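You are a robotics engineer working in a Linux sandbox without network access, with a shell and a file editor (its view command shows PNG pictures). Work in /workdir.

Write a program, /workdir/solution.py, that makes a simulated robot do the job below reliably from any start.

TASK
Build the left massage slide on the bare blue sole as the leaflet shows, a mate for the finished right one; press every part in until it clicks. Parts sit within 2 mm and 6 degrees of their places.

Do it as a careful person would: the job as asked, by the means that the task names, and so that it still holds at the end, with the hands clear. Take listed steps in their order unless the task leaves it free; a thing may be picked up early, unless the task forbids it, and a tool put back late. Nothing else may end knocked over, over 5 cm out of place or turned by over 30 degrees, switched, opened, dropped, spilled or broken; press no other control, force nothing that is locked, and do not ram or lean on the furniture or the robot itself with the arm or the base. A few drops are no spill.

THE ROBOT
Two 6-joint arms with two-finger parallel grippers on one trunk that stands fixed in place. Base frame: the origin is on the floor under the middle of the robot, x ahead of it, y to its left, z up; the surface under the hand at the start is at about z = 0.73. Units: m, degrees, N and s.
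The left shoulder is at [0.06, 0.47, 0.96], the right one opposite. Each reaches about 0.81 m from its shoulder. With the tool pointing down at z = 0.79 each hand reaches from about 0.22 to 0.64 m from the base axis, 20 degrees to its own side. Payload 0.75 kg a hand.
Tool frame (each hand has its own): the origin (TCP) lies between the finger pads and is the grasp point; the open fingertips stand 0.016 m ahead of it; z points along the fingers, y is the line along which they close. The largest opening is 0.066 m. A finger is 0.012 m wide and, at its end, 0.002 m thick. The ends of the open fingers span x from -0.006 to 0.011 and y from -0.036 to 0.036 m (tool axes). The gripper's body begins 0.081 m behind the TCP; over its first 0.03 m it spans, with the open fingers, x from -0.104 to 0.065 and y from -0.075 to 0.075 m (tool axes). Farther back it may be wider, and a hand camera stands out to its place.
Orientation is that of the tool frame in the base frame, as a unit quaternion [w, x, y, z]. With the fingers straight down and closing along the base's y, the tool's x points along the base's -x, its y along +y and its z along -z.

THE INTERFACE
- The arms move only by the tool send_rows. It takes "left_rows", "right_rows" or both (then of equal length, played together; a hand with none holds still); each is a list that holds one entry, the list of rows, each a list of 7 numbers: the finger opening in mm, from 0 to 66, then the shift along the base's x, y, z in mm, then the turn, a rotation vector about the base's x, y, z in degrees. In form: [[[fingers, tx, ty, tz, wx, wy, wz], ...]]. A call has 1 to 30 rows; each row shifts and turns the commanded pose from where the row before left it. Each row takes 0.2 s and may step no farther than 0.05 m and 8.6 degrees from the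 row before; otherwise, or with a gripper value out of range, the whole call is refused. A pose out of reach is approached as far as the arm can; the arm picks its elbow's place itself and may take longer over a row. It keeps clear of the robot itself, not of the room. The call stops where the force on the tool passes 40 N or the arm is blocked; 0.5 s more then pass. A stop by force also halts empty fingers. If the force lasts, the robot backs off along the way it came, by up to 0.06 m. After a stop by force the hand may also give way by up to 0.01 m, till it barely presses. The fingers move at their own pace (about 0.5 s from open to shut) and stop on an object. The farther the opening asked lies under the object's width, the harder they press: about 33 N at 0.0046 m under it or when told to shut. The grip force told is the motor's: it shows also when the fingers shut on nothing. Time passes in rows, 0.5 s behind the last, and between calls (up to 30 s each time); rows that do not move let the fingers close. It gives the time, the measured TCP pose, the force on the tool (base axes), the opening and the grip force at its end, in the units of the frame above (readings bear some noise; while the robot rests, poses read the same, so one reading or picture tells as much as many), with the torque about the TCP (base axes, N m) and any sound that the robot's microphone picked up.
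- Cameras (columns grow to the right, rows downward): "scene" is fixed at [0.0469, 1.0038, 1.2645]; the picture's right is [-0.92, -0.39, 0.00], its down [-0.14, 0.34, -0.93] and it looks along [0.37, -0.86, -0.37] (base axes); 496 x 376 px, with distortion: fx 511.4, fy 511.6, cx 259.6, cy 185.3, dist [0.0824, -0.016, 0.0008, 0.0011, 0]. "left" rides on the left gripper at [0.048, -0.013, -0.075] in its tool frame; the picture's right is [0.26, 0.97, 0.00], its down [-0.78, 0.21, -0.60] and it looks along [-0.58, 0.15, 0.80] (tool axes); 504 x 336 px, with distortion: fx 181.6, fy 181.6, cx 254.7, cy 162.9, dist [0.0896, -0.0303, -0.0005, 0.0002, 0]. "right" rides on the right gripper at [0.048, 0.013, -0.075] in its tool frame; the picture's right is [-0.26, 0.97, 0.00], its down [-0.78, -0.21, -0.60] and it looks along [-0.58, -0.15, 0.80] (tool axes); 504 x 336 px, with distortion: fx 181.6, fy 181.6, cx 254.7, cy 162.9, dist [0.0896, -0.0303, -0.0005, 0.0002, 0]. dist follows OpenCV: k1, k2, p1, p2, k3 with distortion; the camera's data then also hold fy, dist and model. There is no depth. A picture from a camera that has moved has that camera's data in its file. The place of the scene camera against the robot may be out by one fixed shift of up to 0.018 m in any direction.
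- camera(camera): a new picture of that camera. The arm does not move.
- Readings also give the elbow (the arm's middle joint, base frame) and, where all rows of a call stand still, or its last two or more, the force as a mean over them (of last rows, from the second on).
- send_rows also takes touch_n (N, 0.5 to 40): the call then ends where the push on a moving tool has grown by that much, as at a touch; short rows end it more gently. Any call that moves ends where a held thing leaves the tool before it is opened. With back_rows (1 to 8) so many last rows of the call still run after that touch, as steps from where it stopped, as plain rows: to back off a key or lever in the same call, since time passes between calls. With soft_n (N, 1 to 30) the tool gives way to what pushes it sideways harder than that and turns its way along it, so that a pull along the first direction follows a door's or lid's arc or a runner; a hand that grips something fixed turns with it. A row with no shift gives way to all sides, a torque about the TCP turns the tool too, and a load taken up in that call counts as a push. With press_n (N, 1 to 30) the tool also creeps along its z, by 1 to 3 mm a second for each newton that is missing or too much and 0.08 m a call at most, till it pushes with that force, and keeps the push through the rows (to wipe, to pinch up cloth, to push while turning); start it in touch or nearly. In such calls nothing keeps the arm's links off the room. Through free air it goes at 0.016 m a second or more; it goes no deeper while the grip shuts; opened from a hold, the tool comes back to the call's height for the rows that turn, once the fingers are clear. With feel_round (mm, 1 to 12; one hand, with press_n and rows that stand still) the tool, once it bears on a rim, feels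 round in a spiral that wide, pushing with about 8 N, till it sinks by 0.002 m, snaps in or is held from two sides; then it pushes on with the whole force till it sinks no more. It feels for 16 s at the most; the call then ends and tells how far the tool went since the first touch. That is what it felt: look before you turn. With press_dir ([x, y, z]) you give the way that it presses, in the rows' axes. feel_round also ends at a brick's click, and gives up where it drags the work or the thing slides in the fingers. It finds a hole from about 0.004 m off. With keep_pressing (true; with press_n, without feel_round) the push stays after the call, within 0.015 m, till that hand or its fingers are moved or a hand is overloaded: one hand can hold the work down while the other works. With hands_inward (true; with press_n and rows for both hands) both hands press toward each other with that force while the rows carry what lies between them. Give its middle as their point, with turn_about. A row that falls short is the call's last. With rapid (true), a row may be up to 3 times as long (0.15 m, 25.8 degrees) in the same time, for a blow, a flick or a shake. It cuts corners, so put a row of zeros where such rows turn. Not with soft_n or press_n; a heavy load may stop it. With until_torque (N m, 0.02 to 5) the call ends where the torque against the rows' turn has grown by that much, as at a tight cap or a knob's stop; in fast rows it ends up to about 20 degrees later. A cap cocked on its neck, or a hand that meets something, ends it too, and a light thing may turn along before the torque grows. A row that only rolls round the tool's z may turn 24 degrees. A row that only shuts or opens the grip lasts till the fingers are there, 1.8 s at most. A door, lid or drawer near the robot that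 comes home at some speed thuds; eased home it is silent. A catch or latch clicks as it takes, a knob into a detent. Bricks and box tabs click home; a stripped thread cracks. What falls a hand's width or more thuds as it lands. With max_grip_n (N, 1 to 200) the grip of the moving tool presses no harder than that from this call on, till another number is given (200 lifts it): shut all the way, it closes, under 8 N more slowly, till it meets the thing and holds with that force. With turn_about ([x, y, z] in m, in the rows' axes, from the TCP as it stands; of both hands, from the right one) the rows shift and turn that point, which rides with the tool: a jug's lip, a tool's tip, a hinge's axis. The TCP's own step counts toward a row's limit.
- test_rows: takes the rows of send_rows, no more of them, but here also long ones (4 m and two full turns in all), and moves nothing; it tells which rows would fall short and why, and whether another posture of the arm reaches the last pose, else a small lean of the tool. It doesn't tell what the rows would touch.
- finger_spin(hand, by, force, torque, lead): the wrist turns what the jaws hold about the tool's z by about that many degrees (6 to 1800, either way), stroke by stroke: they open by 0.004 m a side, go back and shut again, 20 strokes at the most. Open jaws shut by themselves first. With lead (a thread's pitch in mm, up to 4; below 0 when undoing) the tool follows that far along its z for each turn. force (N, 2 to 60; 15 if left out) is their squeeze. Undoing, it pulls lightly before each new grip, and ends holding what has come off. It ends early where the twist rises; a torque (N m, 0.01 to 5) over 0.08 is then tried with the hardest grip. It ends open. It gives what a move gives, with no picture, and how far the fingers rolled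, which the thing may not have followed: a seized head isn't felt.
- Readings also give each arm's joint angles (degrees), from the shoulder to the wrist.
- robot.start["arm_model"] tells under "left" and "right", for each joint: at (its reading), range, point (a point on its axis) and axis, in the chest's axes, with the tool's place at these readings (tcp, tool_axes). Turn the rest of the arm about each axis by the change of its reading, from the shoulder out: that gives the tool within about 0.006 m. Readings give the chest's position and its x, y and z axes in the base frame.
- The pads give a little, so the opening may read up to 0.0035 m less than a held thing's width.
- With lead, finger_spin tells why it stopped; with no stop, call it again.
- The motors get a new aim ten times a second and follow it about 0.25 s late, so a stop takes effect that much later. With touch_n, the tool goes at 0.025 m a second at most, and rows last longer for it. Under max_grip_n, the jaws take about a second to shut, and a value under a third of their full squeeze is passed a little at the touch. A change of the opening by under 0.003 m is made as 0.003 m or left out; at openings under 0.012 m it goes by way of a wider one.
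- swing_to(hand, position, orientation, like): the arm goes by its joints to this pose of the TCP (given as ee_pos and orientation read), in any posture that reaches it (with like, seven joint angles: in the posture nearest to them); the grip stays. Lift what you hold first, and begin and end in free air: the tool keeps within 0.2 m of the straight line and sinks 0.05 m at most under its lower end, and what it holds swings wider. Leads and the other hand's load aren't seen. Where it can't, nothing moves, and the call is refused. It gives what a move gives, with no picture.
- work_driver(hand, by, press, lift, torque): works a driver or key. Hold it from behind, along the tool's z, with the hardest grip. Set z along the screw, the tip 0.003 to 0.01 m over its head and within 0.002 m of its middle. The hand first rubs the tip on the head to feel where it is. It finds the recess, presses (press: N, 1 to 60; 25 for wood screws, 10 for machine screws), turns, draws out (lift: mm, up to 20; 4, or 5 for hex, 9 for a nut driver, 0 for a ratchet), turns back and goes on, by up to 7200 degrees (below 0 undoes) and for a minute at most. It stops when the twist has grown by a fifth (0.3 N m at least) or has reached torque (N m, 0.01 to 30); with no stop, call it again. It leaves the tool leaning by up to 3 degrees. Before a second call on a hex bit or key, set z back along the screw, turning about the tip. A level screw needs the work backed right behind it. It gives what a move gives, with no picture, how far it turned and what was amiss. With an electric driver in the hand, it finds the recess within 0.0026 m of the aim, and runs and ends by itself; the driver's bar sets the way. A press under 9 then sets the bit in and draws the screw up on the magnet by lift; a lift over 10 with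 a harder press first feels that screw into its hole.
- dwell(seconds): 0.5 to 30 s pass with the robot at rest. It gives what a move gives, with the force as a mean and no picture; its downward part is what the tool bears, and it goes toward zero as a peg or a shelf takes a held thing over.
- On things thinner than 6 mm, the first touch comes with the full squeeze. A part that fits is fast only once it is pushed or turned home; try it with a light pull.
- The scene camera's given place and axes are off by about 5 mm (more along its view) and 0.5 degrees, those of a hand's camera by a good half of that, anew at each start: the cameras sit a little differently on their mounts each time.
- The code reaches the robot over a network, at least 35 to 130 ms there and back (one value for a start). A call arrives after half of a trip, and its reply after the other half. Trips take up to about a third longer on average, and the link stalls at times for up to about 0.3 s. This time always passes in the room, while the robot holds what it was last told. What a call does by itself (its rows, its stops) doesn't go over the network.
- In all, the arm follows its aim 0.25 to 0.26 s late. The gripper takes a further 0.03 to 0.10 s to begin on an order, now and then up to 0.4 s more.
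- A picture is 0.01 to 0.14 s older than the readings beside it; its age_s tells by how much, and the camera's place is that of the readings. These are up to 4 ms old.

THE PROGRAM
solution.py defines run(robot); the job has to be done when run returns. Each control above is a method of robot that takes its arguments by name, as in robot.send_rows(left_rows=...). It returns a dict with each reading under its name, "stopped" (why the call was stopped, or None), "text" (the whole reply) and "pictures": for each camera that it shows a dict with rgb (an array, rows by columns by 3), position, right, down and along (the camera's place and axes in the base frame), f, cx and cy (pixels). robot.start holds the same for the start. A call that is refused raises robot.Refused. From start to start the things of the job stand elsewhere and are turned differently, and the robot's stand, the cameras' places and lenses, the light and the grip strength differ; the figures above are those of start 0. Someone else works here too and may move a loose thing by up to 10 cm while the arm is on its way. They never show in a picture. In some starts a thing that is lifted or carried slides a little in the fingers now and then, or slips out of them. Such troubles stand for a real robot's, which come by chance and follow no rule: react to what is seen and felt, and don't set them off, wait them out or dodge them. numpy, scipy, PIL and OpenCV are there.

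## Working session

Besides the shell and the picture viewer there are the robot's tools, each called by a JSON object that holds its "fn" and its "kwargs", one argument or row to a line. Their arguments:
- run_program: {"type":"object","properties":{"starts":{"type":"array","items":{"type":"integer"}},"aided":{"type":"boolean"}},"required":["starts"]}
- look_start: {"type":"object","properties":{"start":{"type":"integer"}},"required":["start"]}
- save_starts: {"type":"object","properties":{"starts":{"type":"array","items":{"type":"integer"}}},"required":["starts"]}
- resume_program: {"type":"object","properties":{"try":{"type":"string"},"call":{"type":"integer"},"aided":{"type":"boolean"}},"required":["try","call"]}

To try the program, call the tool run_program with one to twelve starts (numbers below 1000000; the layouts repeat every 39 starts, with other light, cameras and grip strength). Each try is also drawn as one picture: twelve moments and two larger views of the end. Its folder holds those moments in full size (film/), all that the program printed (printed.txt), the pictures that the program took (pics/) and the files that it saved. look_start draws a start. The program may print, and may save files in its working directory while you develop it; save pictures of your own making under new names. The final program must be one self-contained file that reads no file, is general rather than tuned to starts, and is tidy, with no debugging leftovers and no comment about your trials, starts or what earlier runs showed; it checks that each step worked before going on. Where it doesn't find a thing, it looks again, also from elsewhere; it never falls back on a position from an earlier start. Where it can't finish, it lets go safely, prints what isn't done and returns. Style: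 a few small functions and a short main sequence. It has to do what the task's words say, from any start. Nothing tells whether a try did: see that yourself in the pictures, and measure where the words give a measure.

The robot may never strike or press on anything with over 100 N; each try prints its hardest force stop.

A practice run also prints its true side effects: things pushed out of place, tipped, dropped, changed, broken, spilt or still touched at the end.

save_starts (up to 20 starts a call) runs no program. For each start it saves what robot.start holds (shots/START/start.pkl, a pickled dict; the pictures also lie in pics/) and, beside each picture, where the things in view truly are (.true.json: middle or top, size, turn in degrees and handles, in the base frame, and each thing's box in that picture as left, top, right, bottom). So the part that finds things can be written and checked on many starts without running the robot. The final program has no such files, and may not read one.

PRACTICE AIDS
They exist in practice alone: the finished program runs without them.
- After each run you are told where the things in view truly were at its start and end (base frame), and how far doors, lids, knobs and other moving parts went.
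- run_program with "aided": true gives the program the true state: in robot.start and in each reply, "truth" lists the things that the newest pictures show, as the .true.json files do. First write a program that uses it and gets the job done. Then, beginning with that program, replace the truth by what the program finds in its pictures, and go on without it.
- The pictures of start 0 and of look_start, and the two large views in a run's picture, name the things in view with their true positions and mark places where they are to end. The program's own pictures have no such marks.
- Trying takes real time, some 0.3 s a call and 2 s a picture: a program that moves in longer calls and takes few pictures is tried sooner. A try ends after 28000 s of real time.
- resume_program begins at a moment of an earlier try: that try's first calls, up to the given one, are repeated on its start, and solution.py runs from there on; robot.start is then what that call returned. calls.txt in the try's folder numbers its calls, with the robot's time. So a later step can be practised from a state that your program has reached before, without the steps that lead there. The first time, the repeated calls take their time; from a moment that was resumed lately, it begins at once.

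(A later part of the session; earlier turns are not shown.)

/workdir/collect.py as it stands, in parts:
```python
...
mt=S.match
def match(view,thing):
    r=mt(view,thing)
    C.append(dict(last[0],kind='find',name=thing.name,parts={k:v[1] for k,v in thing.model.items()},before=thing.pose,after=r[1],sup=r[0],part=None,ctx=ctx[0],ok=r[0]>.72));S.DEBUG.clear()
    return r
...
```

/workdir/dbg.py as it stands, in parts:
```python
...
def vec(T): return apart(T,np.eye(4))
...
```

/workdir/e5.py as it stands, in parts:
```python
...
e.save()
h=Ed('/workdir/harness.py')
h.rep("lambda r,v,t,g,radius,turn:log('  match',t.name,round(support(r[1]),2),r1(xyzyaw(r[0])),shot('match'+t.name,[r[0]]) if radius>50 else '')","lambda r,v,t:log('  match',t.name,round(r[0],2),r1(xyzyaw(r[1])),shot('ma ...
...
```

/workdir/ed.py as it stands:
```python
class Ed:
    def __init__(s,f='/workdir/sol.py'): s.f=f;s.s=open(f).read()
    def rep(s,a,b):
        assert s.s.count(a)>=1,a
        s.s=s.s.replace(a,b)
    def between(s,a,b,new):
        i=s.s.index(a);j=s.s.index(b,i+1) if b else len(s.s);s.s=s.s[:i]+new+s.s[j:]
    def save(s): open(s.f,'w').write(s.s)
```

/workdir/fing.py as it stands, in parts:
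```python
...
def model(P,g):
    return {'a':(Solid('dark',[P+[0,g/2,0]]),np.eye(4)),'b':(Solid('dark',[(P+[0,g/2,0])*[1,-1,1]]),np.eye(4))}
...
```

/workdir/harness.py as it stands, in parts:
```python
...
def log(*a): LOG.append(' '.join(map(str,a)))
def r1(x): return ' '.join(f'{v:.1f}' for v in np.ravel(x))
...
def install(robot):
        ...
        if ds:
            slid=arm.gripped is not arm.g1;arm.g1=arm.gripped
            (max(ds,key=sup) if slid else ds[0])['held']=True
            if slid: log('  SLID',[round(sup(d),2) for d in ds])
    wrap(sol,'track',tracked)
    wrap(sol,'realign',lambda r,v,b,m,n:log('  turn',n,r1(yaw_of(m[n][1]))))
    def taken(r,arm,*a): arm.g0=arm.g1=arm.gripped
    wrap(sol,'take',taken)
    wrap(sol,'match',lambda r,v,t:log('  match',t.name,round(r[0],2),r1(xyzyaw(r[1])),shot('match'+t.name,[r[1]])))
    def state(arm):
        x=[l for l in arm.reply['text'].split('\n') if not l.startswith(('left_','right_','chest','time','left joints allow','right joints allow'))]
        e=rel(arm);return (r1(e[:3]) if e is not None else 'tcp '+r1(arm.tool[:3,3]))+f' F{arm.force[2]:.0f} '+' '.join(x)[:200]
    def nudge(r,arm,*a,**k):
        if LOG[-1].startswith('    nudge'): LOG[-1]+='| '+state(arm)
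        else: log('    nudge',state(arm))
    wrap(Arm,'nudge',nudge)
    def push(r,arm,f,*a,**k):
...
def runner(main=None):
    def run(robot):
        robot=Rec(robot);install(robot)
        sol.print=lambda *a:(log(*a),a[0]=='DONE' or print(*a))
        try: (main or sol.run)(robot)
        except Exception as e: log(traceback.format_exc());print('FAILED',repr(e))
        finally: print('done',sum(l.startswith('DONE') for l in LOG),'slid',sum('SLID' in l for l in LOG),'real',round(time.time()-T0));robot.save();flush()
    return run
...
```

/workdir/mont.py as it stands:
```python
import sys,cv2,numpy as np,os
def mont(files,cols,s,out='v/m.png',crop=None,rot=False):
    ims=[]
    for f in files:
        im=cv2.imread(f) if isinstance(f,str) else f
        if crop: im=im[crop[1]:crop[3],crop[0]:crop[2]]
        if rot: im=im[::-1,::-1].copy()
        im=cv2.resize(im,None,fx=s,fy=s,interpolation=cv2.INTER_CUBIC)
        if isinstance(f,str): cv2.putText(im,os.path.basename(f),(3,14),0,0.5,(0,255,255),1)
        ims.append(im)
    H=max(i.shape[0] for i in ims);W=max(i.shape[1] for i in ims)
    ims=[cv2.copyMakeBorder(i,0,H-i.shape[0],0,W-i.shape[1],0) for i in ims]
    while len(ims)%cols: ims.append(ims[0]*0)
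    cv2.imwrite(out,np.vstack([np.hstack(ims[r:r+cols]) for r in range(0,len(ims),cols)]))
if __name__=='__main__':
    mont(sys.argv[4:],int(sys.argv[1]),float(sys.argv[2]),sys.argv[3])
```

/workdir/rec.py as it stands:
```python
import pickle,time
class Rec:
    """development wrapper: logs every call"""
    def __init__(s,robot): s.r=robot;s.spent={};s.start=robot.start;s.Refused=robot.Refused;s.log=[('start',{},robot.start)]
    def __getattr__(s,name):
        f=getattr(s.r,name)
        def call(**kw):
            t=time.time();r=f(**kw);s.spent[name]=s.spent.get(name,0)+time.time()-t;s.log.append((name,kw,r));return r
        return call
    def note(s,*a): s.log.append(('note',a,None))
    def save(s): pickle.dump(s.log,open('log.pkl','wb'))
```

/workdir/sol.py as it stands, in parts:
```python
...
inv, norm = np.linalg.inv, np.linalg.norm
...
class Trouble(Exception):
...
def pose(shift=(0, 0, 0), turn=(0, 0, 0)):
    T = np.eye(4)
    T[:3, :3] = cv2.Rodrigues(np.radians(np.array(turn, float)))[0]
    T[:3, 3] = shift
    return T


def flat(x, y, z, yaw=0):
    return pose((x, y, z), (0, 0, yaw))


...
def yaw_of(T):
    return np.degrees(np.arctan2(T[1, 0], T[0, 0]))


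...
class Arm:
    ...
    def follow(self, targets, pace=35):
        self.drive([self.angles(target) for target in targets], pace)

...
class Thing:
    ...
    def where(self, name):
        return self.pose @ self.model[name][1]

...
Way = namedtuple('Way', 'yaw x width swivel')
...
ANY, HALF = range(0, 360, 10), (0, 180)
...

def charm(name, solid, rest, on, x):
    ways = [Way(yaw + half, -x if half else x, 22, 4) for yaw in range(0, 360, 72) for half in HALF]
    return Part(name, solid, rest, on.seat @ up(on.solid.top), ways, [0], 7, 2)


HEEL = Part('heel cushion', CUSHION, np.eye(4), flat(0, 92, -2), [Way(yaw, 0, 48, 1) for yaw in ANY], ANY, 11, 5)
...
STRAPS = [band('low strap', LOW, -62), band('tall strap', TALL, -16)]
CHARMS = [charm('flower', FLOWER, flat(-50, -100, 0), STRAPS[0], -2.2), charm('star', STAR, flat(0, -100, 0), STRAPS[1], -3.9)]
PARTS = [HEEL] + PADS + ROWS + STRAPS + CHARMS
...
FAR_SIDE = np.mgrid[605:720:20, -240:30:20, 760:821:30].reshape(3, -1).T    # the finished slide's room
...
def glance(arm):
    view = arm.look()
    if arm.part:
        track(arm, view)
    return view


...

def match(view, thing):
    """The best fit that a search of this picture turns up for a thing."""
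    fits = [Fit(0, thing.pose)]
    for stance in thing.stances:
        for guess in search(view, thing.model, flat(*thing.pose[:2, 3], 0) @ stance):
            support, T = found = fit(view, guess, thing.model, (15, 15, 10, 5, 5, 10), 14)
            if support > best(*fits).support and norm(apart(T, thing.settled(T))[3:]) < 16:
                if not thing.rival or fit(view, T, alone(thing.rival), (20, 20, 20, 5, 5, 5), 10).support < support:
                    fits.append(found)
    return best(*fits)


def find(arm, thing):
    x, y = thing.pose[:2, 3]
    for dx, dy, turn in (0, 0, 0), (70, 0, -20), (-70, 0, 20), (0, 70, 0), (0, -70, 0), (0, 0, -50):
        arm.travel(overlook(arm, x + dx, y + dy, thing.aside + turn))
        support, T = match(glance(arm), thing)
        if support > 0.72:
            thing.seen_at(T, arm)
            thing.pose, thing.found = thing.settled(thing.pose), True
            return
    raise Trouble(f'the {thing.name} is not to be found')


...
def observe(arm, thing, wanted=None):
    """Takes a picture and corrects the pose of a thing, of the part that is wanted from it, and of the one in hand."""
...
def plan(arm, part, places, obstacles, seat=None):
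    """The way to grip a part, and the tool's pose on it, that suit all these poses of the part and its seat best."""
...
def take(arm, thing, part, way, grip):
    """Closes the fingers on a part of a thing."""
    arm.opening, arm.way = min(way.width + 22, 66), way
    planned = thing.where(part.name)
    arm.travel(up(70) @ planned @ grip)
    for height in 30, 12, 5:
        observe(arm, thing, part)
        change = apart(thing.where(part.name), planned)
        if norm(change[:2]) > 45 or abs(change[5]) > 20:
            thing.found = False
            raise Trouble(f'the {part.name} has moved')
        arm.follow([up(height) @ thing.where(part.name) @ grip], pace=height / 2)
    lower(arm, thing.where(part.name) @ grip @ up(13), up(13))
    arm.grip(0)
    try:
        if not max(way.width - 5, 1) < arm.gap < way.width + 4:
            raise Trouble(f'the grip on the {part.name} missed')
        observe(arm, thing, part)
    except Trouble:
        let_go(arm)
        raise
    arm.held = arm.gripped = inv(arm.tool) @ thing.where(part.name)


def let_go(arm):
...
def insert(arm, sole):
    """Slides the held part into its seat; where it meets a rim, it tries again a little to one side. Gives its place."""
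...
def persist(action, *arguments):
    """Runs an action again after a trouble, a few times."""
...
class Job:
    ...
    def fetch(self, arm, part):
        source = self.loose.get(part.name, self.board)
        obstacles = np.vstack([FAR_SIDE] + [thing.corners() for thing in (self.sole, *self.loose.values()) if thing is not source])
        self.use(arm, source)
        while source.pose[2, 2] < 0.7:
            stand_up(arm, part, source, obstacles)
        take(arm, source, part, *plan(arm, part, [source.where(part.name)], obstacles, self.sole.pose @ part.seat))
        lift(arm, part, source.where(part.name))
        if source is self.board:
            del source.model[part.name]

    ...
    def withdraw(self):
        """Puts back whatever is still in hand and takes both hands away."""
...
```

```bash
cd /workdir; cat > e2.py <<'EOF'
from ed import Ed
e=Ed()
e.between("    try:\n        if not max(way.width - 5, 1)","    arm.held = arm.gripped = inv(arm.tool) @ thing.where","""    if not max(way.width - 5, 1) < arm.gap < way.width + 4:
        let_go(arm)
        raise Trouble(f'the grip on the {part.name} missed')
    with suppress(Trouble):    # the fingers may now hide too much of it
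        observe(arm, thing, part)
""")
e.rep("""def charm(name, solid, rest, on, x):
    ways = [Way(yaw + half, -x if half else x, 22, 4) for yaw in range(0, 360, 72) for half in HALF]
""","""def charm(name, solid, rest, on, first, x):
    ways = [Way(yaw + half, -x if half else x, 22, 4) for yaw in range(first, 360, 72) for half in HALF]
""")
e.rep("STRAPS[0], -2.2), charm(","STRAPS[0], 18, 0), charm(")
e.rep("STRAPS[1], -3.9)","STRAPS[1], 0, -3.9)")
e.rep('''def match(view, thing):
    """The best fit that a search of this picture turns up for a thing."""''','''def match(view, thing, x, y):
    """The best fit for a thing that a search of this picture turns up round a point."""''')
e.rep("flat(*thing.pose[:2, 3], 0) @ stance):\n            support","flat(x, y, 0) @ stance):\n            support")
e.rep("match(glance(arm), thing)","match(glance(arm), thing, x + dx, y + dy)")
e.rep("""        source = self.loose.get(part.name, self.board)
""","""        source = self.loose.get(part.name, self.board)
        if part.name not in source.model:
            raise Trouble(f'the {part.name} is lost')
""")
e.save()
h=Ed('harness.py');h.rep("lambda r,v,t:log('  match'","lambda r,v,t,*a:log('  match'");h.save()
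h=Ed('collect.py');h.rep("def match(view,thing):\n    r=mt(view,thing)","def match(view,thing,*a):\n    r=mt(view,thing,*a)");h.save()
EOF
python e2.py
cat > solution.py <<'EOF'
import sys; sys.path.insert(0,'/workdir')
import harness, sol
from sol import *
def main(robot):
    job=Job(robot)
    sol.persist(job.survey)
    for part in HEEL,STRAPS[0],STRAPS[1],CHARMS[0],CHARMS[1]:
        sol.persist(job.mount,part)
    def twist(part,by):
        arm,sole=job.left,job.sole
        sol.take(arm,sole,part,*sol.plan(arm,part,[sole.where(part.name)],FAR_SIDE))
        print('before',yaw_of(sole.pose),yaw_of(sole.model[part.name][1]),arm.reply['left_wrist_torque'])
        T=sole.where(part.name)
        for k in (1,2,3):
            arm.follow([T@flat(0,0,0,by*k/3)@inv(arm.held)],pace=3)
            print(arm.reply['left_wrist_torque'],arm.force,yaw_of(inv(T)@arm.tool@arm.held))
        sol.let_go(arm)
        sol.observe(arm,sole,part)
        print('after',yaw_of(sole.pose),yaw_of(sole.model[part.name][1]))
    job.tw=None
    sol.persist(job.mount,HEEL)
    twist(CHARMS[1],15)
    twist(CHARMS[0],-15)
    job.withdraw()
run=harness.runner(main)
EOF
```

```text
(no output)
```

{"fn": "run_program", "kwargs": {
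  "starts": [145,148]
}}

```text
start 145: the program ran to its end; ended at 421 s after 261 calls; force stops 0; side effects: none; picture: runs/030_start145/film.png
truly, at the start (base frame, m): bare blue sole middle [0.52, -0.137, 0.74], turned -180.0 degrees; heel cushion middle [0.63, -0.338, 0.74], turned 163.0 degrees; arch pad middle [0.563, 0.253, 0.743], turned -154.0 degrees; toe ridge middle [0.602, 0.138, 0.742], turned -154.0 degrees; red massage stud middle [0.42, 0.206, 0.743], turned -154.0 degrees; yellow massage stud middle [0.465, 0.228, 0.743], turned -154.0 degrees; red massage stud middle [0.441, 0.161, 0.743], turned -154.0 degrees; yellow massage stud middle [0.486, 0.183, 0.743], turned -154.0 degrees; green massage stud middle [0.51, 0.249, 0.743], turned -154.0 degrees; yellow massage stud middle [0.508, 0.138, 0.743], turned -154.0 degrees; green massage stud middle [0.531, 0.204, 0.743], turned -154.0 degrees; red massage stud middle [0.463, 0.116, 0.743], turned -154.0 degrees; green massage stud middle [0.553, 0.159, 0.743], turned -154.0 degrees; low slide strap middle [0.497, -0.344, 0.756], turned -160.0 degrees; tall slide strap middle [0.444, -0.45, 0.764], turned -155.0 degrees; flower charm middle [0.484, 0.071, 0.742], turned -154.0 degrees
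truly, at the end (base frame, m): bare blue sole middle [0.415, -0.055, 0.74], turned 88.0 degrees; heel cushion middle [0.509, -0.058, 0.749], turned 62.0 degrees; arch pad middle [0.563, 0.253, 0.743], turned -155.0 degrees; toe ridge middle [0.601, 0.138, 0.742], turned -155.0 degrees; red massage stud middle [0.419, 0.206, 0.743], turned -155.0 degrees; yellow massage stud middle [0.464, 0.228, 0.743], turned -155.0 degrees; red massage stud middle [0.441, 0.161, 0.743], turned -155.0 degrees; yellow massage stud middle [0.486, 0.183, 0.743], turned -155.0 degrees; green massage stud middle [0.51, 0.249, 0.743], turned -155.0 degrees; yellow massage stud middle [0.507, 0.137, 0.743], turned -155.0 degrees; green massage stud middle [0.531, 0.204, 0.743], turned -155.0 degrees; red massage stud middle [0.462, 0.116, 0.743], turned -155.0 degrees; green massage stud middle [0.553, 0.159, 0.743], turned -155.0 degrees; low slide strap middle [0.355, -0.053, 0.767], turned 88.0 degrees; tall slide strap middle [0.401, -0.055, 0.774], turned 88.0 degrees; flower charm middle [0.355, -0.053, 0.794], turned 91.0 degrees
before -90.71609385392982 -0.31808457300463994 [-0.02, -0.01, -0.02]
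[-0.25, -0.02, -0.04] [-4.42  8.03  0.64] 4.490512030937015
[-0.26, -0.02, -0.14] [-5.24  9.11  0.83] 9.521520469685402
[-0.27, 0.03, -0.08] [-5.27  9.58 -0.11] 15.639290151033634
after -75.76097124696571 -0.24675509335314413
before -75.48074283639257 1.5758772677470534 [0.26, 0.09, 0.05]
[-0.13, -0.19, -0.01] [ 3.95 -7.02 -4.12] -4.741250033641124
[0.2, -0.03, 0.05] [ 5.15 -9.99 -3.63] -9.65138023282948
[0.1, -0.1, 0.01] [-2.04  4.11  1.15] -15.492719679838237
after -91.52322023930924 2.4072962013815205
done 5 slid 0 real 593

start 148: the program ran to its end; ended at 479 s after 292 calls; force stops 0; side effects: none; picture: runs/030_start148/film.png
truly, at the start (base frame, m): bare blue sole middle [0.492, -0.146, 0.74], turned -179.0 degrees; heel cushion middle [0.598, -0.318, 0.74], turned 151.0 degrees; arch pad middle [0.571, 0.254, 0.743], turned -162.0 degrees; toe ridge middle [0.593, 0.135, 0.742], turned -162.0 degrees; red massage stud middle [0.422, 0.227, 0.743], turned -162.0 degrees; yellow massage stud middle [0.469, 0.242, 0.743], turned -162.0 degrees; red massage stud middle [0.437, 0.179, 0.743], turned -162.0 degrees; yellow massage stud middle [0.485, 0.195, 0.743], turned -162.0 degrees; green massage stud middle [0.517, 0.258, 0.743], turned -162.0 degrees; yellow massage stud middle [0.5, 0.147, 0.743], turned -162.0 degrees; green massage stud middle [0.532, 0.21, 0.743], turned -162.0 degrees; red massage stud middle [0.452, 0.132, 0.743], turned -162.0 degrees; green massage stud middle [0.547, 0.162, 0.743], turned -162.0 degrees; low slide strap middle [0.434, -0.342, 0.756], turned -166.0 degrees; tall slide strap middle [0.505, -0.46, 0.764], turned 170.0 degrees; flower charm middle [0.467, 0.084, 0.742], turned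 -162.0 degrees
truly, at the end (base frame, m): bare blue sole middle [0.415, -0.061, 0.74], turned 93.0 degrees; heel cushion middle [0.509, -0.057, 0.749], turned 54.0 degrees; arch pad middle [0.571, 0.254, 0.743], turned -163.0 degrees; toe ridge middle [0.592, 0.135, 0.742], turned -163.0 degrees; red massage stud middle [0.422, 0.229, 0.743], turned -163.0 degrees; yellow massage stud middle [0.469, 0.244, 0.743], turned -163.0 degrees; red massage stud middle [0.437, 0.181, 0.743], turned -163.0 degrees; yellow massage stud middle [0.484, 0.196, 0.743], turned -163.0 degrees; green massage stud middle [0.517, 0.259, 0.743], turned -163.0 degrees; yellow massage stud middle [0.499, 0.148, 0.743], turned -163.0 degrees; green massage stud middle [0.532, 0.211, 0.743], turned -163.0 degrees; red massage stud middle [0.451, 0.133, 0.743], turned -163.0 degrees; green massage stud middle [0.547, 0.163, 0.743], turned -163.0 degrees; low slide strap middle [0.355, -0.065, 0.767], turned 93.0 degrees; tall slide strap middle [0.401, -0.062, 0.774], turned 93.0 degrees; flower charm middle [0.355, -0.064, 0.794], turned 91.0 degrees
before -85.85393752632515 0.9421036761090422 [-0.06, -0.14, -0.01]
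[-0.18, -0.04, -0.11] [-5.64 10.26  1.76] 4.3016766701562466
[-0.19, 0.02, -0.09] [-4.98  9.11  1.36] 10.441583057898407
[-0.26, -0.03, -0.11] [-5.58 10.45  1.98] 14.800541379725495
after -70.98956462135098 -0.49214570919490086
before -70.72744146144237 -0.6302349593341033 [0.02, -0.04, -0.01]
[0.2, 0.13, 0.06] [ 4.   -7.53 -2.49] -5.197516415308845
[0.21, 0.01, 0.24] [ 4.14 -7.72  6.26] -8.918875691792756
[-0.21, -0.23, 0.05] [-4.71  8.83  2.24] -15.991199145964293
after -86.21784909366883 -2.6196163136758126
done 5 slid 0 real 691
```

```bash
cd /workdir; for r in 145 148; do grep -A46 "mount flower" runs/030_start$r/log.txt | cut -c1-330; echo; done
```

```text
== mount flower after call 112 real 256 offsets 0.0 0.0 0.0 0.0 0.0 0.0 | 0.6 0.1 0.0 -2.1 1.1 -0.8
    follow err 4.1 2.1 16.2 1.0 -1.3 -0.3 tcp 304.1 -357.9 976.2 F2  q 24.4 -15.6 122.9 0.4 71.2 24.5
plan tall strap w 34 tilt 5 q 35.5 46.1 65.0 -3.1 64.9 35.6
    follow err -4.0 -2.1 -15.0 -1.0 1.4 0.2 tcp 511.6 -159.5 870.6 F-1  q 35.5 42.9 60.3 -2.6 74.4 34.8
  see sole 510.8 -142.9 750.2 0.9 -0.2 0.0 d26 [0.92 n1462]
  see sole 511.0 -142.7 750.1 1.0 0.0 0.1 d27 [0.91 n1327]
  see sole 511.0 -142.5 750.2 1.0 0.3 -0.1 d28 [0.89 n1251]
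    nudge tcp 514.4 -158.2 817.0 F2 | tcp 514.7 -158.0 816.8 F2 | tcp 514.3 -158.4 816.5 F2 
    grip 0 gap 32.8 tcp 513.7 -158.6 816.1 F1 
  see sole 510.7 -142.6 750.2 1.0 0.0 -0.1 d29 [0.91 n1012]
    push 4: tcp 436.2 -128.4 819.8 F-2 | 0: tcp 436.0 -128.5 820.0 F-3 
    grip 43 gap 42.8 tcp 435.9 -128.1 820.2 F-1 
  see sole 445.9 -117.8 750.4 -44.2 -0.2 -0.1 d30 [0.91 n1346]
plan tall strap w 34 tilt 0 q 42.6 39.7 76.9 0.0 63.4 -93.1
  see sole 445.6 -118.6 750.2 -44.1 0.1 0.1 d31 [0.96 n1508]
  see sole 445.8 -118.1 750.2 -44.1 -0.1 0.1 d32 [0.96 n1331]
  see sole 445.6 -117.8 750.3 -44.1 -0.1 0.1 d33 [0.95 n1297]
    nudge tcp 431.1 -126.5 818.1 F2 | tcp 431.5 -126.2 816.2 F2 | tcp 433.4 -126.8 816.0 F1 | tcp 432.3 -126.3 815.2 F1 
    grip 0 gap 32.8 tcp 431.5 -126.6 814.3 F1 
  see sole 444.9 -117.9 750.3 -44.1 -0.0 0.2 d34 [0.96 n1055]
    push 4: tcp 400.2 -44.7 814.3 F3 | 0: tcp 399.7 -45.5 814.2 F5 
    grip 43 gap 42.8 tcp 398.2 -47.5 811.9 F3 
  see sole 415.0 -49.8 750.5 -90.2 -0.1 -0.0 d35 [0.97 n1322]
    follow err 3.5 4.1 15.9 -1.4 -1.3 -0.4 tcp 303.5 -355.9 975.9 F1  q 26.5 -14.8 122.2 -1.9 72.1 27.4
  match board 0.93 501.7 187.9 741.8 26.6 -3.4 -2.1 d36 [0.94 n1209]
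plan flower w 22 tilt 10 q 46.2 58.1 52.9 -9.2 63.7 59.7
  turn flower -0.4
  see board 478.4 178.2 742.3 25.9 -0.1 0.3 d37 [0.99 n1089]
  turn flower 0.4
  see board 478.8 178.3 742.3 25.6 -0.1 0.2 d38 [0.99 n832]
  turn flower -0.0
  see board 478.9 178.3 742.3 25.5 -0.1 0.1 d39 [0.98 n754]
    nudge tcp 477.0 69.0 761.2 F3 | tcp 476.6 67.7 760.5 F3 | tcp 478.0 65.6 760.6 F2 
    grip 0 gap 21.3 tcp 478.3 65.3 760.7 F2 
  turn flower -1.5
  see board 479.2 178.4 742.0 25.4 0.0 0.1 d40 [1.00 n52]
  see sole 409.7 -51.0 750.0 -90.8 -0.4 -0.1 d41 [1.00 n52] [1.00 n52] rel -0.6 5.7 53.3 -3.1 0.7 0.9 | slip 0.2 -0.9 -0.3 -0.0 0.0 0.4
  see sole 409.4 -50.8 749.9 -90.6 -0.2 0.1 d42 [1.00 n50] [1.00 n50] rel -0.8 0.0 22.7 0.2 0.2 -0.4 | slip 0.1 -0.8 -0.1 -0.0 -0.1 -0.1
  see sole 409.4 -50.7 749.6 -90.4 -0.1 0.1 d43 [1.00 n51] [1.00 n51] rel -1.1 0.8 14.0 -0.2 0.0 -0.1 | slip 0.2 -0.8 -0.2 -0.0 0.0 -0.3
    nudge -0.9 1.0 13.6 F2 | -1.0 1.2 11.2 F2 | 0.9 -0.8 9.6 F3 | -1.5 -1.2 7.2 F1 | -1.4 0.3 7.0 F2 | 0.7 0.5 6.9 F2 | -0.9 -1.3 5.2 F1 | 0.8 0.3 5.3 F2 | -0.2 0.1 2.9 F1 
    push 8: -0.6 -0.4 0.4 F10 | 14: -0.5 -0.2 0.6 F10 | 20: -0.3 0.1 -0.5 F19 heard: snap| 0: 0.1 -0.1 -0.2 F1 
    grip 31 gap 31.4 tcp 346.1 -50.1 811.3 F1 
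DONE flower
== mount star after call 187 real 425 offsets -1.0 0.0 -0.1 3.3 2.0 -1.7 | 0.6 0.1 0.0 -2.1 1.1 -1.1
plan star w 22 tilt 30 q 49.4 59.4 54.9 -33.2 61.5 89.9
  turn star -0.9
  see board 477.5 178.6 742.4 25.5 0.1 0.3 d44 [1.00 n929]

== mount flower after call 127 real 287 offsets 0.0 0.0 0.0 0.0 0.0 0.0 | -0.4 -0.1 -0.1 1.6 1.1 1.9
plan tall strap w 34 tilt 0 q 35.5 43.9 69.0 -0.0 67.1 33.4
  see sole 484.3 -148.9 749.9 1.8 0.1 0.2 d26 [0.91 n1408]
  see sole 484.6 -148.6 750.0 1.9 -0.2 0.2 d27 [0.87 n1260]
  see sole 484.5 -148.3 750.0 1.9 0.4 0.1 d28 [0.88 n1093]
    nudge tcp 489.1 -164.3 816.2 F2 | tcp 489.0 -163.9 815.6 F2 
    grip 0 gap 32.9 tcp 489.0 -163.6 815.5 F1 
  see sole 484.6 -147.9 749.9 1.9 0.1 0.2 d29 [0.87 n927]
    push 4: tcp 410.7 -135.1 820.6 F-3 | 0: tcp 411.3 -134.3 820.7 F-2 
    grip 43 gap 42.8 tcp 411.4 -134.5 820.9 F-2 
  see sole 420.2 -122.3 749.5 -43.3 -0.2 0.5 d30 [0.92 n1350]
plan tall strap w 34 tilt 0 q 44.3 35.8 84.2 0.0 60.0 -92.4
  see sole 419.8 -120.5 749.8 -43.5 -0.0 -0.2 d31 [0.94 n1381]
  see sole 419.7 -120.6 749.8 -43.6 0.1 -0.3 d32 [0.96 n1143]
  see sole 419.5 -120.6 749.9 -43.4 0.0 -0.1 d33 [0.93 n1117]
    nudge tcp 405.3 -131.8 815.4 F2 | tcp 405.8 -131.0 815.1 F2 
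    grip 0 gap 32.9 tcp 406.1 -130.7 815.0 F5 
  see sole 419.1 -121.1 749.8 -43.6 0.0 -0.2 d34 [0.96 n878]
    push 4: tcp 399.3 -44.0 814.8 F6 | 0: tcp 398.9 -44.5 814.8 F3 
    grip 43 gap 42.8 tcp 397.3 -47.6 811.3 F1 
  see sole 415.1 -47.9 749.5 -89.4 -0.2 -0.2 d35 [0.92 n1217]
  match board 0.91 485.9 216.0 740.3 14.4 0.1 -4.5 d36 [0.92 n1291]
plan flower w 22 tilt 20 q 48.7 47.9 75.2 -20.6 44.7 59.5
  turn flower -0.6
  see board 491.5 191.9 742.2 17.9 0.1 -0.1 d37 [0.99 n1090]
  turn flower -0.2
  see board 491.4 191.7 742.2 18.0 0.1 -0.1 d38 [1.00 n92]
  turn flower -0.4
  see board 491.1 191.8 742.3 18.2 0.0 -0.1 d39 [1.00 n95]
    nudge tcp 473.4 82.4 762.3 F2 | tcp 473.2 82.6 762.1 F2 | tcp 474.0 81.5 761.9 F2 
    grip 0 gap 21.1 tcp 474.1 81.4 761.8 F3 
  turn flower 0.2
  see board 491.2 191.6 741.9 18.2 0.1 -0.0 d40 [0.98 n52]
  see sole 424.5 -52.5 749.0 -88.8 0.1 0.1 d41 [1.00 n52] [1.00 n52] rel -3.1 -8.2 50.2 -2.4 0.8 0.4 | slip 0.4 0.5 0.6 -0.1 -0.1 1.3
  see sole 424.4 -52.0 749.1 -88.6 0.1 0.3 d42 [1.00 n52] [1.00 n52] rel 0.3 -0.6 26.3 0.1 -0.2 -0.9 | slip 0.4 0.5 0.7 -0.0 -0.1 0.5
  see sole 424.6 -51.7 749.1 -88.7 0.1 0.1 d43 [0.94 n53] [0.94 n53] rel -1.8 -1.1 11.0 -0.3 0.2 -0.1 | slip 0.4 0.6 0.8 -0.1 -0.2 0.6
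    nudge -0.5 -1.0 9.2 F2 | 0.2 1.1 6.9 F2 | 0.1 0.9 6.5 F2 | -0.4 0.1 5.8 F2 | -0.5 -0.0 5.4 F2 | 0.0 -0.5 4.5 F2 | 0.7 0.1 4.2 F3 | -0.2 -0.8 2.7 F1 
    push 8: -0.6 -0.8 1.7 F9 | 14: -0.6 -0.8 1.4 F14 | 20: -0.9 -0.6 0.7 F21 heard: snap| 0: -1.2 -1.5 0.2 F4 | 0: -0.6 -1.6 0.7 F-2 
    grip 31 gap 31.3 tcp 361.7 -51.1 813.3 F-2 
DONE flower
== mount star after call 199 real 470 offsets -1.0 -0.1 0.0 3.6 -2.2 2.4 | -0.5 -0.1 -0.1 1.6 1.1 1.9
plan star w 22 tilt 25 q 46.8 55.9 60.4 -27.5 55.9 79.0
  turn star -0.4
  see board 491.7 191.1 742.3 18.1 0.0 0.0 d44 [1.00 n101]
  turn star -0.7
  see board 491.4 191.5 742.5 18.2 -0.0 0.0 d45 [0.99 n698]
  turn star -1.1
```

```bash
cd /workdir; ls runs/030_start145 | grep -v '^d[0-9]' | tr '\n' ' '; ls runs/030_start145/pics | head -5; ls runs/030_start145/film; cat rec.py; cat runs/030_start145/printed.txt | head; tail -3 runs/030_start145/calls.txt
```

```text
calls.txt cp0.pkl cp11.pkl cp112.pkl cp187.pkl cp224.pkl cp43.pkl cp78.pkl film film.png log.pkl log.txt pics printed.txt solution.py 000_left.json
000_left.png
000_right.json
000_right.png
000_scene.json
00_0s.png
01_26s.png
02_51s.png
03_68s.png
04_91s.png
05_116s.png
06_152s.png
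07_192s.png
08_241s.png
09_283s.png
10_351s.png
11_421s.png
import pickle,time
class Rec:
    """development wrapper: logs every call"""
    def __init__(s,robot): s.r=robot;s.spent={};s.start=robot.start;s.Refused=robot.Refused;s.log=[('start',{},robot.start)]
    def __getattr__(s,name):
        f=getattr(s.r,name)
        def call(**kw):
            t=time.time();r=f(**kw);s.spent[name]=s.spent.get(name,0)+time.time()-t;s.log.append((name,kw,r));return r
        return call
    def note(s,*a): s.log.append(('note',a,None))
    def save(s): pickle.dump(s.log,open('log.pkl','wb'))
before -90.71609385392982 -0.31808457300463994 [-0.02, -0.01, -0.02]
[-0.25, -0.02, -0.04] [-4.42  8.03  0.64] 4.490512030937015
[-0.26, -0.02, -0.14] [-5.24  9.11  0.83] 9.521520469685402
[-0.27, 0.03, -0.08] [-5.27  9.58 -0.11] 15.639290151033634
after -75.76097124696571 -0.24675509335314413
before -75.48074283639257 1.5758772677470534 [0.26, 0.09, 0.05]
[-0.13, -0.19, -0.01] [ 3.95 -7.02 -4.12] -4.741250033641124
[0.2, -0.03, 0.05] [ 5.15 -9.99 -3.63] -9.65138023282948
[0.1, -0.1, 0.01] [-2.04  4.11  1.15] -15.492719679838237
after -91.52322023930924 2.4072962013815205
259 416.0 s send_rows
260 416.1 s camera
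261 420.8 s send_rows
```

```bash
cd /workdir; cat > solution.py <<'EOF'
import sys; sys.path.insert(0,'/workdir')
import harness, sol, copy
from sol import *
from dbg import vec
def main(robot):
    job=Job(robot)
    def probe(tag,arm,part):
        if part not in CHARMS: return
        told=vec(inv(job.sole.pose@part.seat)@arm.tool@arm.held)
        a=copy.copy(arm);s=copy.copy(job.sole);a.certainty=a.certainty.copy();a.part=part
        try: OB(a,s)
        except Trouble: pass
        seen=vec(inv(s.pose@part.seat)@a.tool@a.held)
        t={x['name']:x for x in robot.log[-1][2]['truth']}
        k=[n for n in t if part.name in n];k2=[n for n in t if 'bare' in n]
        robot.note(tag,part.name,told,seen,t)
        harness.log('PROBE',tag,part.name,harness.r1(told),'|',harness.r1(seen),'|',[t[n] for n in k+k2])
    OB=harness.OBSERVE
    en,pr,rl=sol.enter,sol.press,sol.Arm.relax
    def enter(arm,seat):
        probe('above',arm,arm.part);return en(arm,seat)
    def press(arm,c):
        probe('entered',arm,arm.part);pr(arm,c);probe('snapped',arm,arm.part)
    def relax(arm):
        rl(arm);probe('relaxed',arm,arm.part)
    sol.enter,sol.press,sol.Arm.relax=enter,press,relax
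    sol.persist(job.survey)
    for part in STRAPS+CHARMS:
        sol.persist(job.mount,part)
    job.withdraw()
harness.OBSERVE=sol.observe
run=harness.runner(main)
EOF
```

```text
(no output)
```

{"fn": "run_program", "kwargs": {
  "starts": [145,148,150,155,133,123],
  "aided": true
}}

```text
start 145: the program ran to its end; ended at 356 s after 217 calls; force stops 0; side effects: none; picture: runs/031_start145/film.png
truly, at the start (base frame, m): bare blue sole middle [0.52, -0.137, 0.74], turned -180.0 degrees; heel cushion middle [0.63, -0.338, 0.74], turned 163.0 degrees; arch pad middle [0.563, 0.253, 0.743], turned -154.0 degrees; toe ridge middle [0.602, 0.138, 0.742], turned -154.0 degrees; red massage stud middle [0.42, 0.206, 0.743], turned -154.0 degrees; yellow massage stud middle [0.465, 0.228, 0.743], turned -154.0 degrees; red massage stud middle [0.441, 0.161, 0.743], turned -154.0 degrees; yellow massage stud middle [0.486, 0.183, 0.743], turned -154.0 degrees; green massage stud middle [0.51, 0.249, 0.743], turned -154.0 degrees; yellow massage stud middle [0.508, 0.138, 0.743], turned -154.0 degrees; green massage stud middle [0.531, 0.204, 0.743], turned -154.0 degrees; red massage stud middle [0.463, 0.116, 0.743], turned -154.0 degrees; green massage stud middle [0.553, 0.159, 0.743], turned -154.0 degrees; low slide strap middle [0.497, -0.344, 0.756], turned -160.0 degrees; tall slide strap middle [0.444, -0.45, 0.764], turned -155.0 degrees; flower charm middle [0.484, 0.071, 0.742], turned -154.0 degrees
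truly, at the end (base frame, m): bare blue sole middle [0.416, -0.044, 0.74], turned 89.0 degrees; heel cushion middle [0.63, -0.338, 0.74], turned 163.0 degrees; arch pad middle [0.563, 0.252, 0.743], turned -154.0 degrees; toe ridge middle [0.602, 0.138, 0.742], turned -154.0 degrees; red massage stud middle [0.42, 0.205, 0.743], turned -154.0 degrees; yellow massage stud middle [0.465, 0.227, 0.743], turned -154.0 degrees; red massage stud middle [0.441, 0.16, 0.743], turned -154.0 degrees; yellow massage stud middle [0.486, 0.182, 0.743], turned -154.0 degrees; green massage stud middle [0.51, 0.249, 0.743], turned -154.0 degrees; yellow massage stud middle [0.508, 0.137, 0.743], turned -154.0 degrees; green massage stud middle [0.531, 0.204, 0.743], turned -154.0 degrees; red massage stud middle [0.463, 0.115, 0.743], turned -154.0 degrees; green massage stud middle [0.553, 0.159, 0.743], turned -154.0 degrees; low slide strap middle [0.356, -0.043, 0.767], turned 89.0 degrees; tall slide strap middle [0.402, -0.044, 0.774], turned 89.0 degrees; flower charm middle [0.356, -0.042, 0.794], turned 89.0 degrees
the low strap is not where it was: trying again
done 4 slid 0 real 503

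start 148: the program ran to its end; ended at 339 s after 200 calls; force stops 0; side effects: none; picture: runs/031_start148/film.png
truly, at the start (base frame, m): bare blue sole middle [0.492, -0.146, 0.74], turned -179.0 degrees; heel cushion middle [0.598, -0.318, 0.74], turned 151.0 degrees; arch pad middle [0.571, 0.254, 0.743], turned -162.0 degrees; toe ridge middle [0.593, 0.135, 0.742], turned -162.0 degrees; red massage stud middle [0.422, 0.227, 0.743], turned -162.0 degrees; yellow massage stud middle [0.469, 0.242, 0.743], turned -162.0 degrees; red massage stud middle [0.437, 0.179, 0.743], turned -162.0 degrees; yellow massage stud middle [0.485, 0.195, 0.743], turned -162.0 degrees; green massage stud middle [0.517, 0.258, 0.743], turned -162.0 degrees; yellow massage stud middle [0.5, 0.147, 0.743], turned -162.0 degrees; green massage stud middle [0.532, 0.21, 0.743], turned -162.0 degrees; red massage stud middle [0.452, 0.132, 0.743], turned -162.0 degrees; green massage stud middle [0.547, 0.162, 0.743], turned -162.0 degrees; low slide strap middle [0.434, -0.342, 0.756], turned -166.0 degrees; tall slide strap middle [0.505, -0.46, 0.764], turned 170.0 degrees; flower charm middle [0.467, 0.084, 0.742], turned -162.0 degrees
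truly, at the end (base frame, m): bare blue sole middle [0.413, -0.045, 0.74], turned 89.0 degrees; heel cushion middle [0.598, -0.318, 0.74], turned 151.0 degrees; arch pad middle [0.571, 0.254, 0.743], turned -163.0 degrees; toe ridge middle [0.592, 0.135, 0.742], turned -163.0 degrees; red massage stud middle [0.422, 0.228, 0.743], turned -163.0 degrees; yellow massage stud middle [0.469, 0.243, 0.743], turned -163.0 degrees; red massage stud middle [0.437, 0.181, 0.743], turned -163.0 degrees; yellow massage stud middle [0.484, 0.196, 0.743], turned -163.0 degrees; green massage stud middle [0.517, 0.258, 0.743], turned -163.0 degrees; yellow massage stud middle [0.499, 0.148, 0.743], turned -163.0 degrees; green massage stud middle [0.532, 0.211, 0.743], turned -163.0 degrees; red massage stud middle [0.452, 0.133, 0.743], turned -163.0 degrees; green massage stud middle [0.547, 0.163, 0.743], turned -163.0 degrees; low slide strap middle [0.353, -0.044, 0.767], turned 89.0 degrees; tall slide strap middle [0.399, -0.045, 0.774], turned 89.0 degrees; flower charm middle [0.353, -0.043, 0.794], turned 89.0 degrees
done 4 slid 0 real 461

start 150: the program ran to its end; ended at 344 s after 203 calls; force stops 0; side effects: none; picture: runs/031_start150/film.png
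truly, at the start (base frame, m): bare blue sole middle [0.505, -0.117, 0.74], turned -169.0 degrees; heel cushion middle [0.543, -0.349, 0.74], turned 159.0 degrees; arch pad middle [0.54, 0.264, 0.743], turned -161.0 degrees; toe ridge middle [0.564, 0.146, 0.742], turned -161.0 degrees; red massage stud middle [0.391, 0.234, 0.743], turned -161.0 degrees; yellow massage stud middle [0.439, 0.251, 0.743], turned -161.0 degrees; red massage stud middle [0.408, 0.187, 0.743], turned -161.0 degrees; yellow massage stud middle [0.455, 0.203, 0.743], turned -161.0 degrees; green massage stud middle [0.486, 0.267, 0.743], turned -161.0 degrees; yellow massage stud middle [0.471, 0.156, 0.743], turned -161.0 degrees; green massage stud middle [0.502, 0.219, 0.743], turned -161.0 degrees; red massage stud middle [0.424, 0.14, 0.743], turned -161.0 degrees; green massage stud middle [0.518, 0.172, 0.743], turned -161.0 degrees; low slide strap middle [0.383, -0.326, 0.756], turned 170.0 degrees; tall slide strap middle [0.625, -0.433, 0.764], turned 159.0 degrees; flower charm middle [0.439, 0.092, 0.742], turned -161.0 degrees
truly, at the end (base frame, m): bare blue sole middle [0.411, -0.048, 0.74], turned 89.0 degrees; heel cushion middle [0.543, -0.349, 0.74], turned 159.0 degrees; arch pad middle [0.539, 0.265, 0.743], turned -162.0 degrees; toe ridge middle [0.563, 0.146, 0.742], turned -162.0 degrees; red massage stud middle [0.391, 0.237, 0.743], turned -162.0 degrees; yellow massage stud middle [0.438, 0.252, 0.743], turned -162.0 degrees; red massage stud middle [0.407, 0.189, 0.743], turned -162.0 degrees; yellow massage stud middle [0.454, 0.205, 0.743], turned -162.0 degrees; green massage stud middle [0.486, 0.268, 0.743], turned -162.0 degrees; yellow massage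 stud middle [0.47, 0.157, 0.743], turned -162.0 degrees; green massage stud middle [0.501, 0.221, 0.743], turned -162.0 degrees; red massage stud middle [0.422, 0.142, 0.743], turned -162.0 degrees; green massage stud middle [0.517, 0.173, 0.743], turned -162.0 degrees; low slide strap middle [0.351, -0.048, 0.767], turned 89.0 degrees; tall slide strap middle [0.397, -0.048, 0.774], turned 89.0 degrees; flower charm middle [0.351, -0.047, 0.794], turned 89.0 degrees
done 4 slid 0 real 477

start 155: the program ran to its end; ended at 317 s after 194 calls; force stops 0; side effects: none; picture: runs/031_start155/film.png
truly, at the start (base frame, m): bare blue sole middle [0.472, -0.1, 0.74], turned -157.0 degrees; heel cushion middle [0.61, -0.348, 0.74], turned -158.0 degrees; arch pad middle [0.515, 0.288, 0.743], turned -156.0 degrees; toe ridge middle [0.55, 0.172, 0.742], turned -156.0 degrees; red massage stud middle [0.37, 0.246, 0.743], turned -156.0 degrees; yellow massage stud middle [0.416, 0.266, 0.743], turned -156.0 degrees; red massage stud middle [0.39, 0.201, 0.743], turned -156.0 degrees; yellow massage stud middle [0.436, 0.221, 0.743], turned -156.0 degrees; green massage stud middle [0.462, 0.286, 0.743], turned -156.0 degrees; yellow massage stud middle [0.456, 0.175, 0.743], turned -156.0 degrees; green massage stud middle [0.482, 0.24, 0.743], turned -156.0 degrees; red massage stud middle [0.41, 0.155, 0.743], turned -156.0 degrees; green massage stud middle [0.502, 0.195, 0.743], turned -156.0 degrees; low slide strap middle [0.499, -0.335, 0.756], turned -165.0 degrees; tall slide strap middle [0.489, -0.463, 0.764], turned 176.0 degrees; flower charm middle [0.429, 0.109, 0.742], turned -156.0 degrees
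truly, at the end (base frame, m): bare blue sole middle [0.4, -0.045, 0.74], turned 89.0 degrees; heel cushion middle [0.61, -0.348, 0.74], turned -158.0 degrees; arch pad middle [0.515, 0.289, 0.743], turned -157.0 degrees; toe ridge middle [0.549, 0.173, 0.742], turned -157.0 degrees; red massage stud middle [0.369, 0.248, 0.743], turned -157.0 degrees; yellow massage stud middle [0.415, 0.268, 0.743], turned -157.0 degrees; red massage stud middle [0.389, 0.202, 0.743], turned -157.0 degrees; yellow massage stud middle [0.435, 0.222, 0.743], turned -157.0 degrees; green massage stud middle [0.461, 0.287, 0.743], turned -157.0 degrees; yellow massage stud middle [0.455, 0.176, 0.743], turned -157.0 degrees; green massage stud middle [0.481, 0.241, 0.743], turned -157.0 degrees; red massage stud middle [0.409, 0.156, 0.743], turned -157.0 degrees; green massage stud middle [0.501, 0.196, 0.743], turned -157.0 degrees; low slide strap middle [0.34, -0.045, 0.767], turned 89.0 degrees; tall slide strap middle [0.386, -0.045, 0.774], turned 89.0 degrees; flower charm middle [0.34, -0.044, 0.794], turned 89.0 degrees
done 4 slid 1 real 444

start 133: the program ran to its end; ended at 323 s after 195 calls; force stops 0; side effects: none; picture: runs/031_start133/film.png
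truly, at the start (base frame, m): bare blue sole middle [0.465, -0.107, 0.74], turned 178.0 degrees; heel cushion middle [0.537, -0.309, 0.74], turned 157.0 degrees; arch pad middle [0.593, 0.243, 0.743], turned -169.0 degrees; toe ridge middle [0.602, 0.122, 0.742], turned -169.0 degrees; red massage stud middle [0.442, 0.234, 0.743], turned -169.0 degrees; yellow massage stud middle [0.491, 0.243, 0.743], turned -169.0 degrees; red massage stud middle [0.452, 0.185, 0.743], turned -169.0 degrees; yellow massage stud middle [0.501, 0.194, 0.743], turned -169.0 degrees; green massage stud middle [0.541, 0.253, 0.743], turned -169.0 degrees; yellow massage stud middle [0.511, 0.145, 0.743], turned -169.0 degrees; green massage stud middle [0.55, 0.204, 0.743], turned -169.0 degrees; red massage stud middle [0.462, 0.135, 0.743], turned -169.0 degrees; green massage stud middle [0.56, 0.155, 0.743], turned -169.0 degrees; low slide strap middle [0.4, -0.325, 0.756], turned 145.0 degrees; tall slide strap middle [0.53, -0.438, 0.764], turned -169.0 degrees; flower charm middle [0.471, 0.086, 0.742], turned -169.0 degrees
truly, at the end (base frame, m): bare blue sole middle [0.412, -0.05, 0.74], turned 90.0 degrees; heel cushion middle [0.537, -0.309, 0.74], turned 157.0 degrees; arch pad middle [0.594, 0.243, 0.743], turned -169.0 degrees; toe ridge middle [0.602, 0.123, 0.742], turned -169.0 degrees; red massage stud middle [0.443, 0.234, 0.743], turned -169.0 degrees; yellow massage stud middle [0.492, 0.244, 0.743], turned -169.0 degrees; red massage stud middle [0.452, 0.185, 0.743], turned -169.0 degrees; yellow massage stud middle [0.501, 0.195, 0.743], turned -169.0 degrees; green massage stud middle [0.541, 0.253, 0.743], turned -169.0 degrees; yellow massage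 stud middle [0.511, 0.145, 0.743], turned -169.0 degrees; green massage stud middle [0.55, 0.204, 0.743], turned -169.0 degrees; green massage stud middle [0.56, 0.155, 0.743], turned -169.0 degrees; low slide strap middle [0.352, -0.05, 0.767], turned 91.0 degrees; tall slide strap middle [0.398, -0.05, 0.774], turned 90.0 degrees; flower charm middle [0.352, -0.05, 0.794], turned 91.0 degrees; star charm middle [0.398, -0.049, 0.809], turned 89.0 degrees
done 4 slid 0 real 442

start 123: the program ran to its end; ended at 322 s after 194 calls; force stops 0; side effects: none; picture: runs/031_start123/film.png
truly, at the start (base frame, m): bare blue sole middle [0.467, -0.112, 0.74], turned 168.0 degrees; heel cushion middle [0.611, -0.335, 0.74], turned -178.0 degrees; arch pad middle [0.627, 0.242, 0.743], turned -177.0 degrees; toe ridge middle [0.618, 0.121, 0.742], turned -177.0 degrees; red massage stud middle [0.476, 0.253, 0.743], turned -177.0 degrees; yellow massage stud middle [0.526, 0.256, 0.743], turned -177.0 degrees; red massage stud middle [0.479, 0.204, 0.743], turned -177.0 degrees; yellow massage stud middle [0.528, 0.206, 0.743], turned -177.0 degrees; green massage stud middle [0.576, 0.259, 0.743], turned -177.0 degrees; yellow massage stud middle [0.531, 0.156, 0.743], turned -177.0 degrees; green massage stud middle [0.578, 0.209, 0.743], turned -177.0 degrees; red massage stud middle [0.481, 0.154, 0.743], turned -177.0 degrees; green massage stud middle [0.581, 0.159, 0.743], turned -177.0 degrees; low slide strap middle [0.466, -0.317, 0.756], turned 172.0 degrees; tall slide strap middle [0.47, -0.455, 0.764], turned 175.0 degrees; flower charm middle [0.483, 0.104, 0.742], turned -177.0 degrees
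truly, at the end (base frame, m): bare blue sole middle [0.418, -0.046, 0.74], turned 92.0 degrees; heel cushion middle [0.611, -0.335, 0.74], turned -178.0 degrees; arch pad middle [0.626, 0.242, 0.743], turned -176.0 degrees; toe ridge middle [0.619, 0.121, 0.742], turned -176.0 degrees; red massage stud middle [0.475, 0.253, 0.743], turned -176.0 degrees; yellow massage stud middle [0.525, 0.256, 0.743], turned -176.0 degrees; red massage stud middle [0.479, 0.203, 0.743], turned -176.0 degrees; yellow massage stud middle [0.528, 0.206, 0.743], turned -176.0 degrees; green massage stud middle [0.575, 0.259, 0.743], turned -176.0 degrees; yellow massage stud middle [0.532, 0.156, 0.743], turned -176.0 degrees; green massage stud middle [0.578, 0.209, 0.743], turned -176.0 degrees; red massage stud middle [0.482, 0.153, 0.743], turned -176.0 degrees; green massage stud middle [0.581, 0.159, 0.743], turned -176.0 degrees; low slide strap middle [0.358, -0.048, 0.767], turned 92.0 degrees; tall slide strap middle [0.404, -0.047, 0.774], turned 92.0 degrees; flower charm middle [0.358, -0.047, 0.794], turned 91.0 degrees
done 4 slid 0 real 451
```

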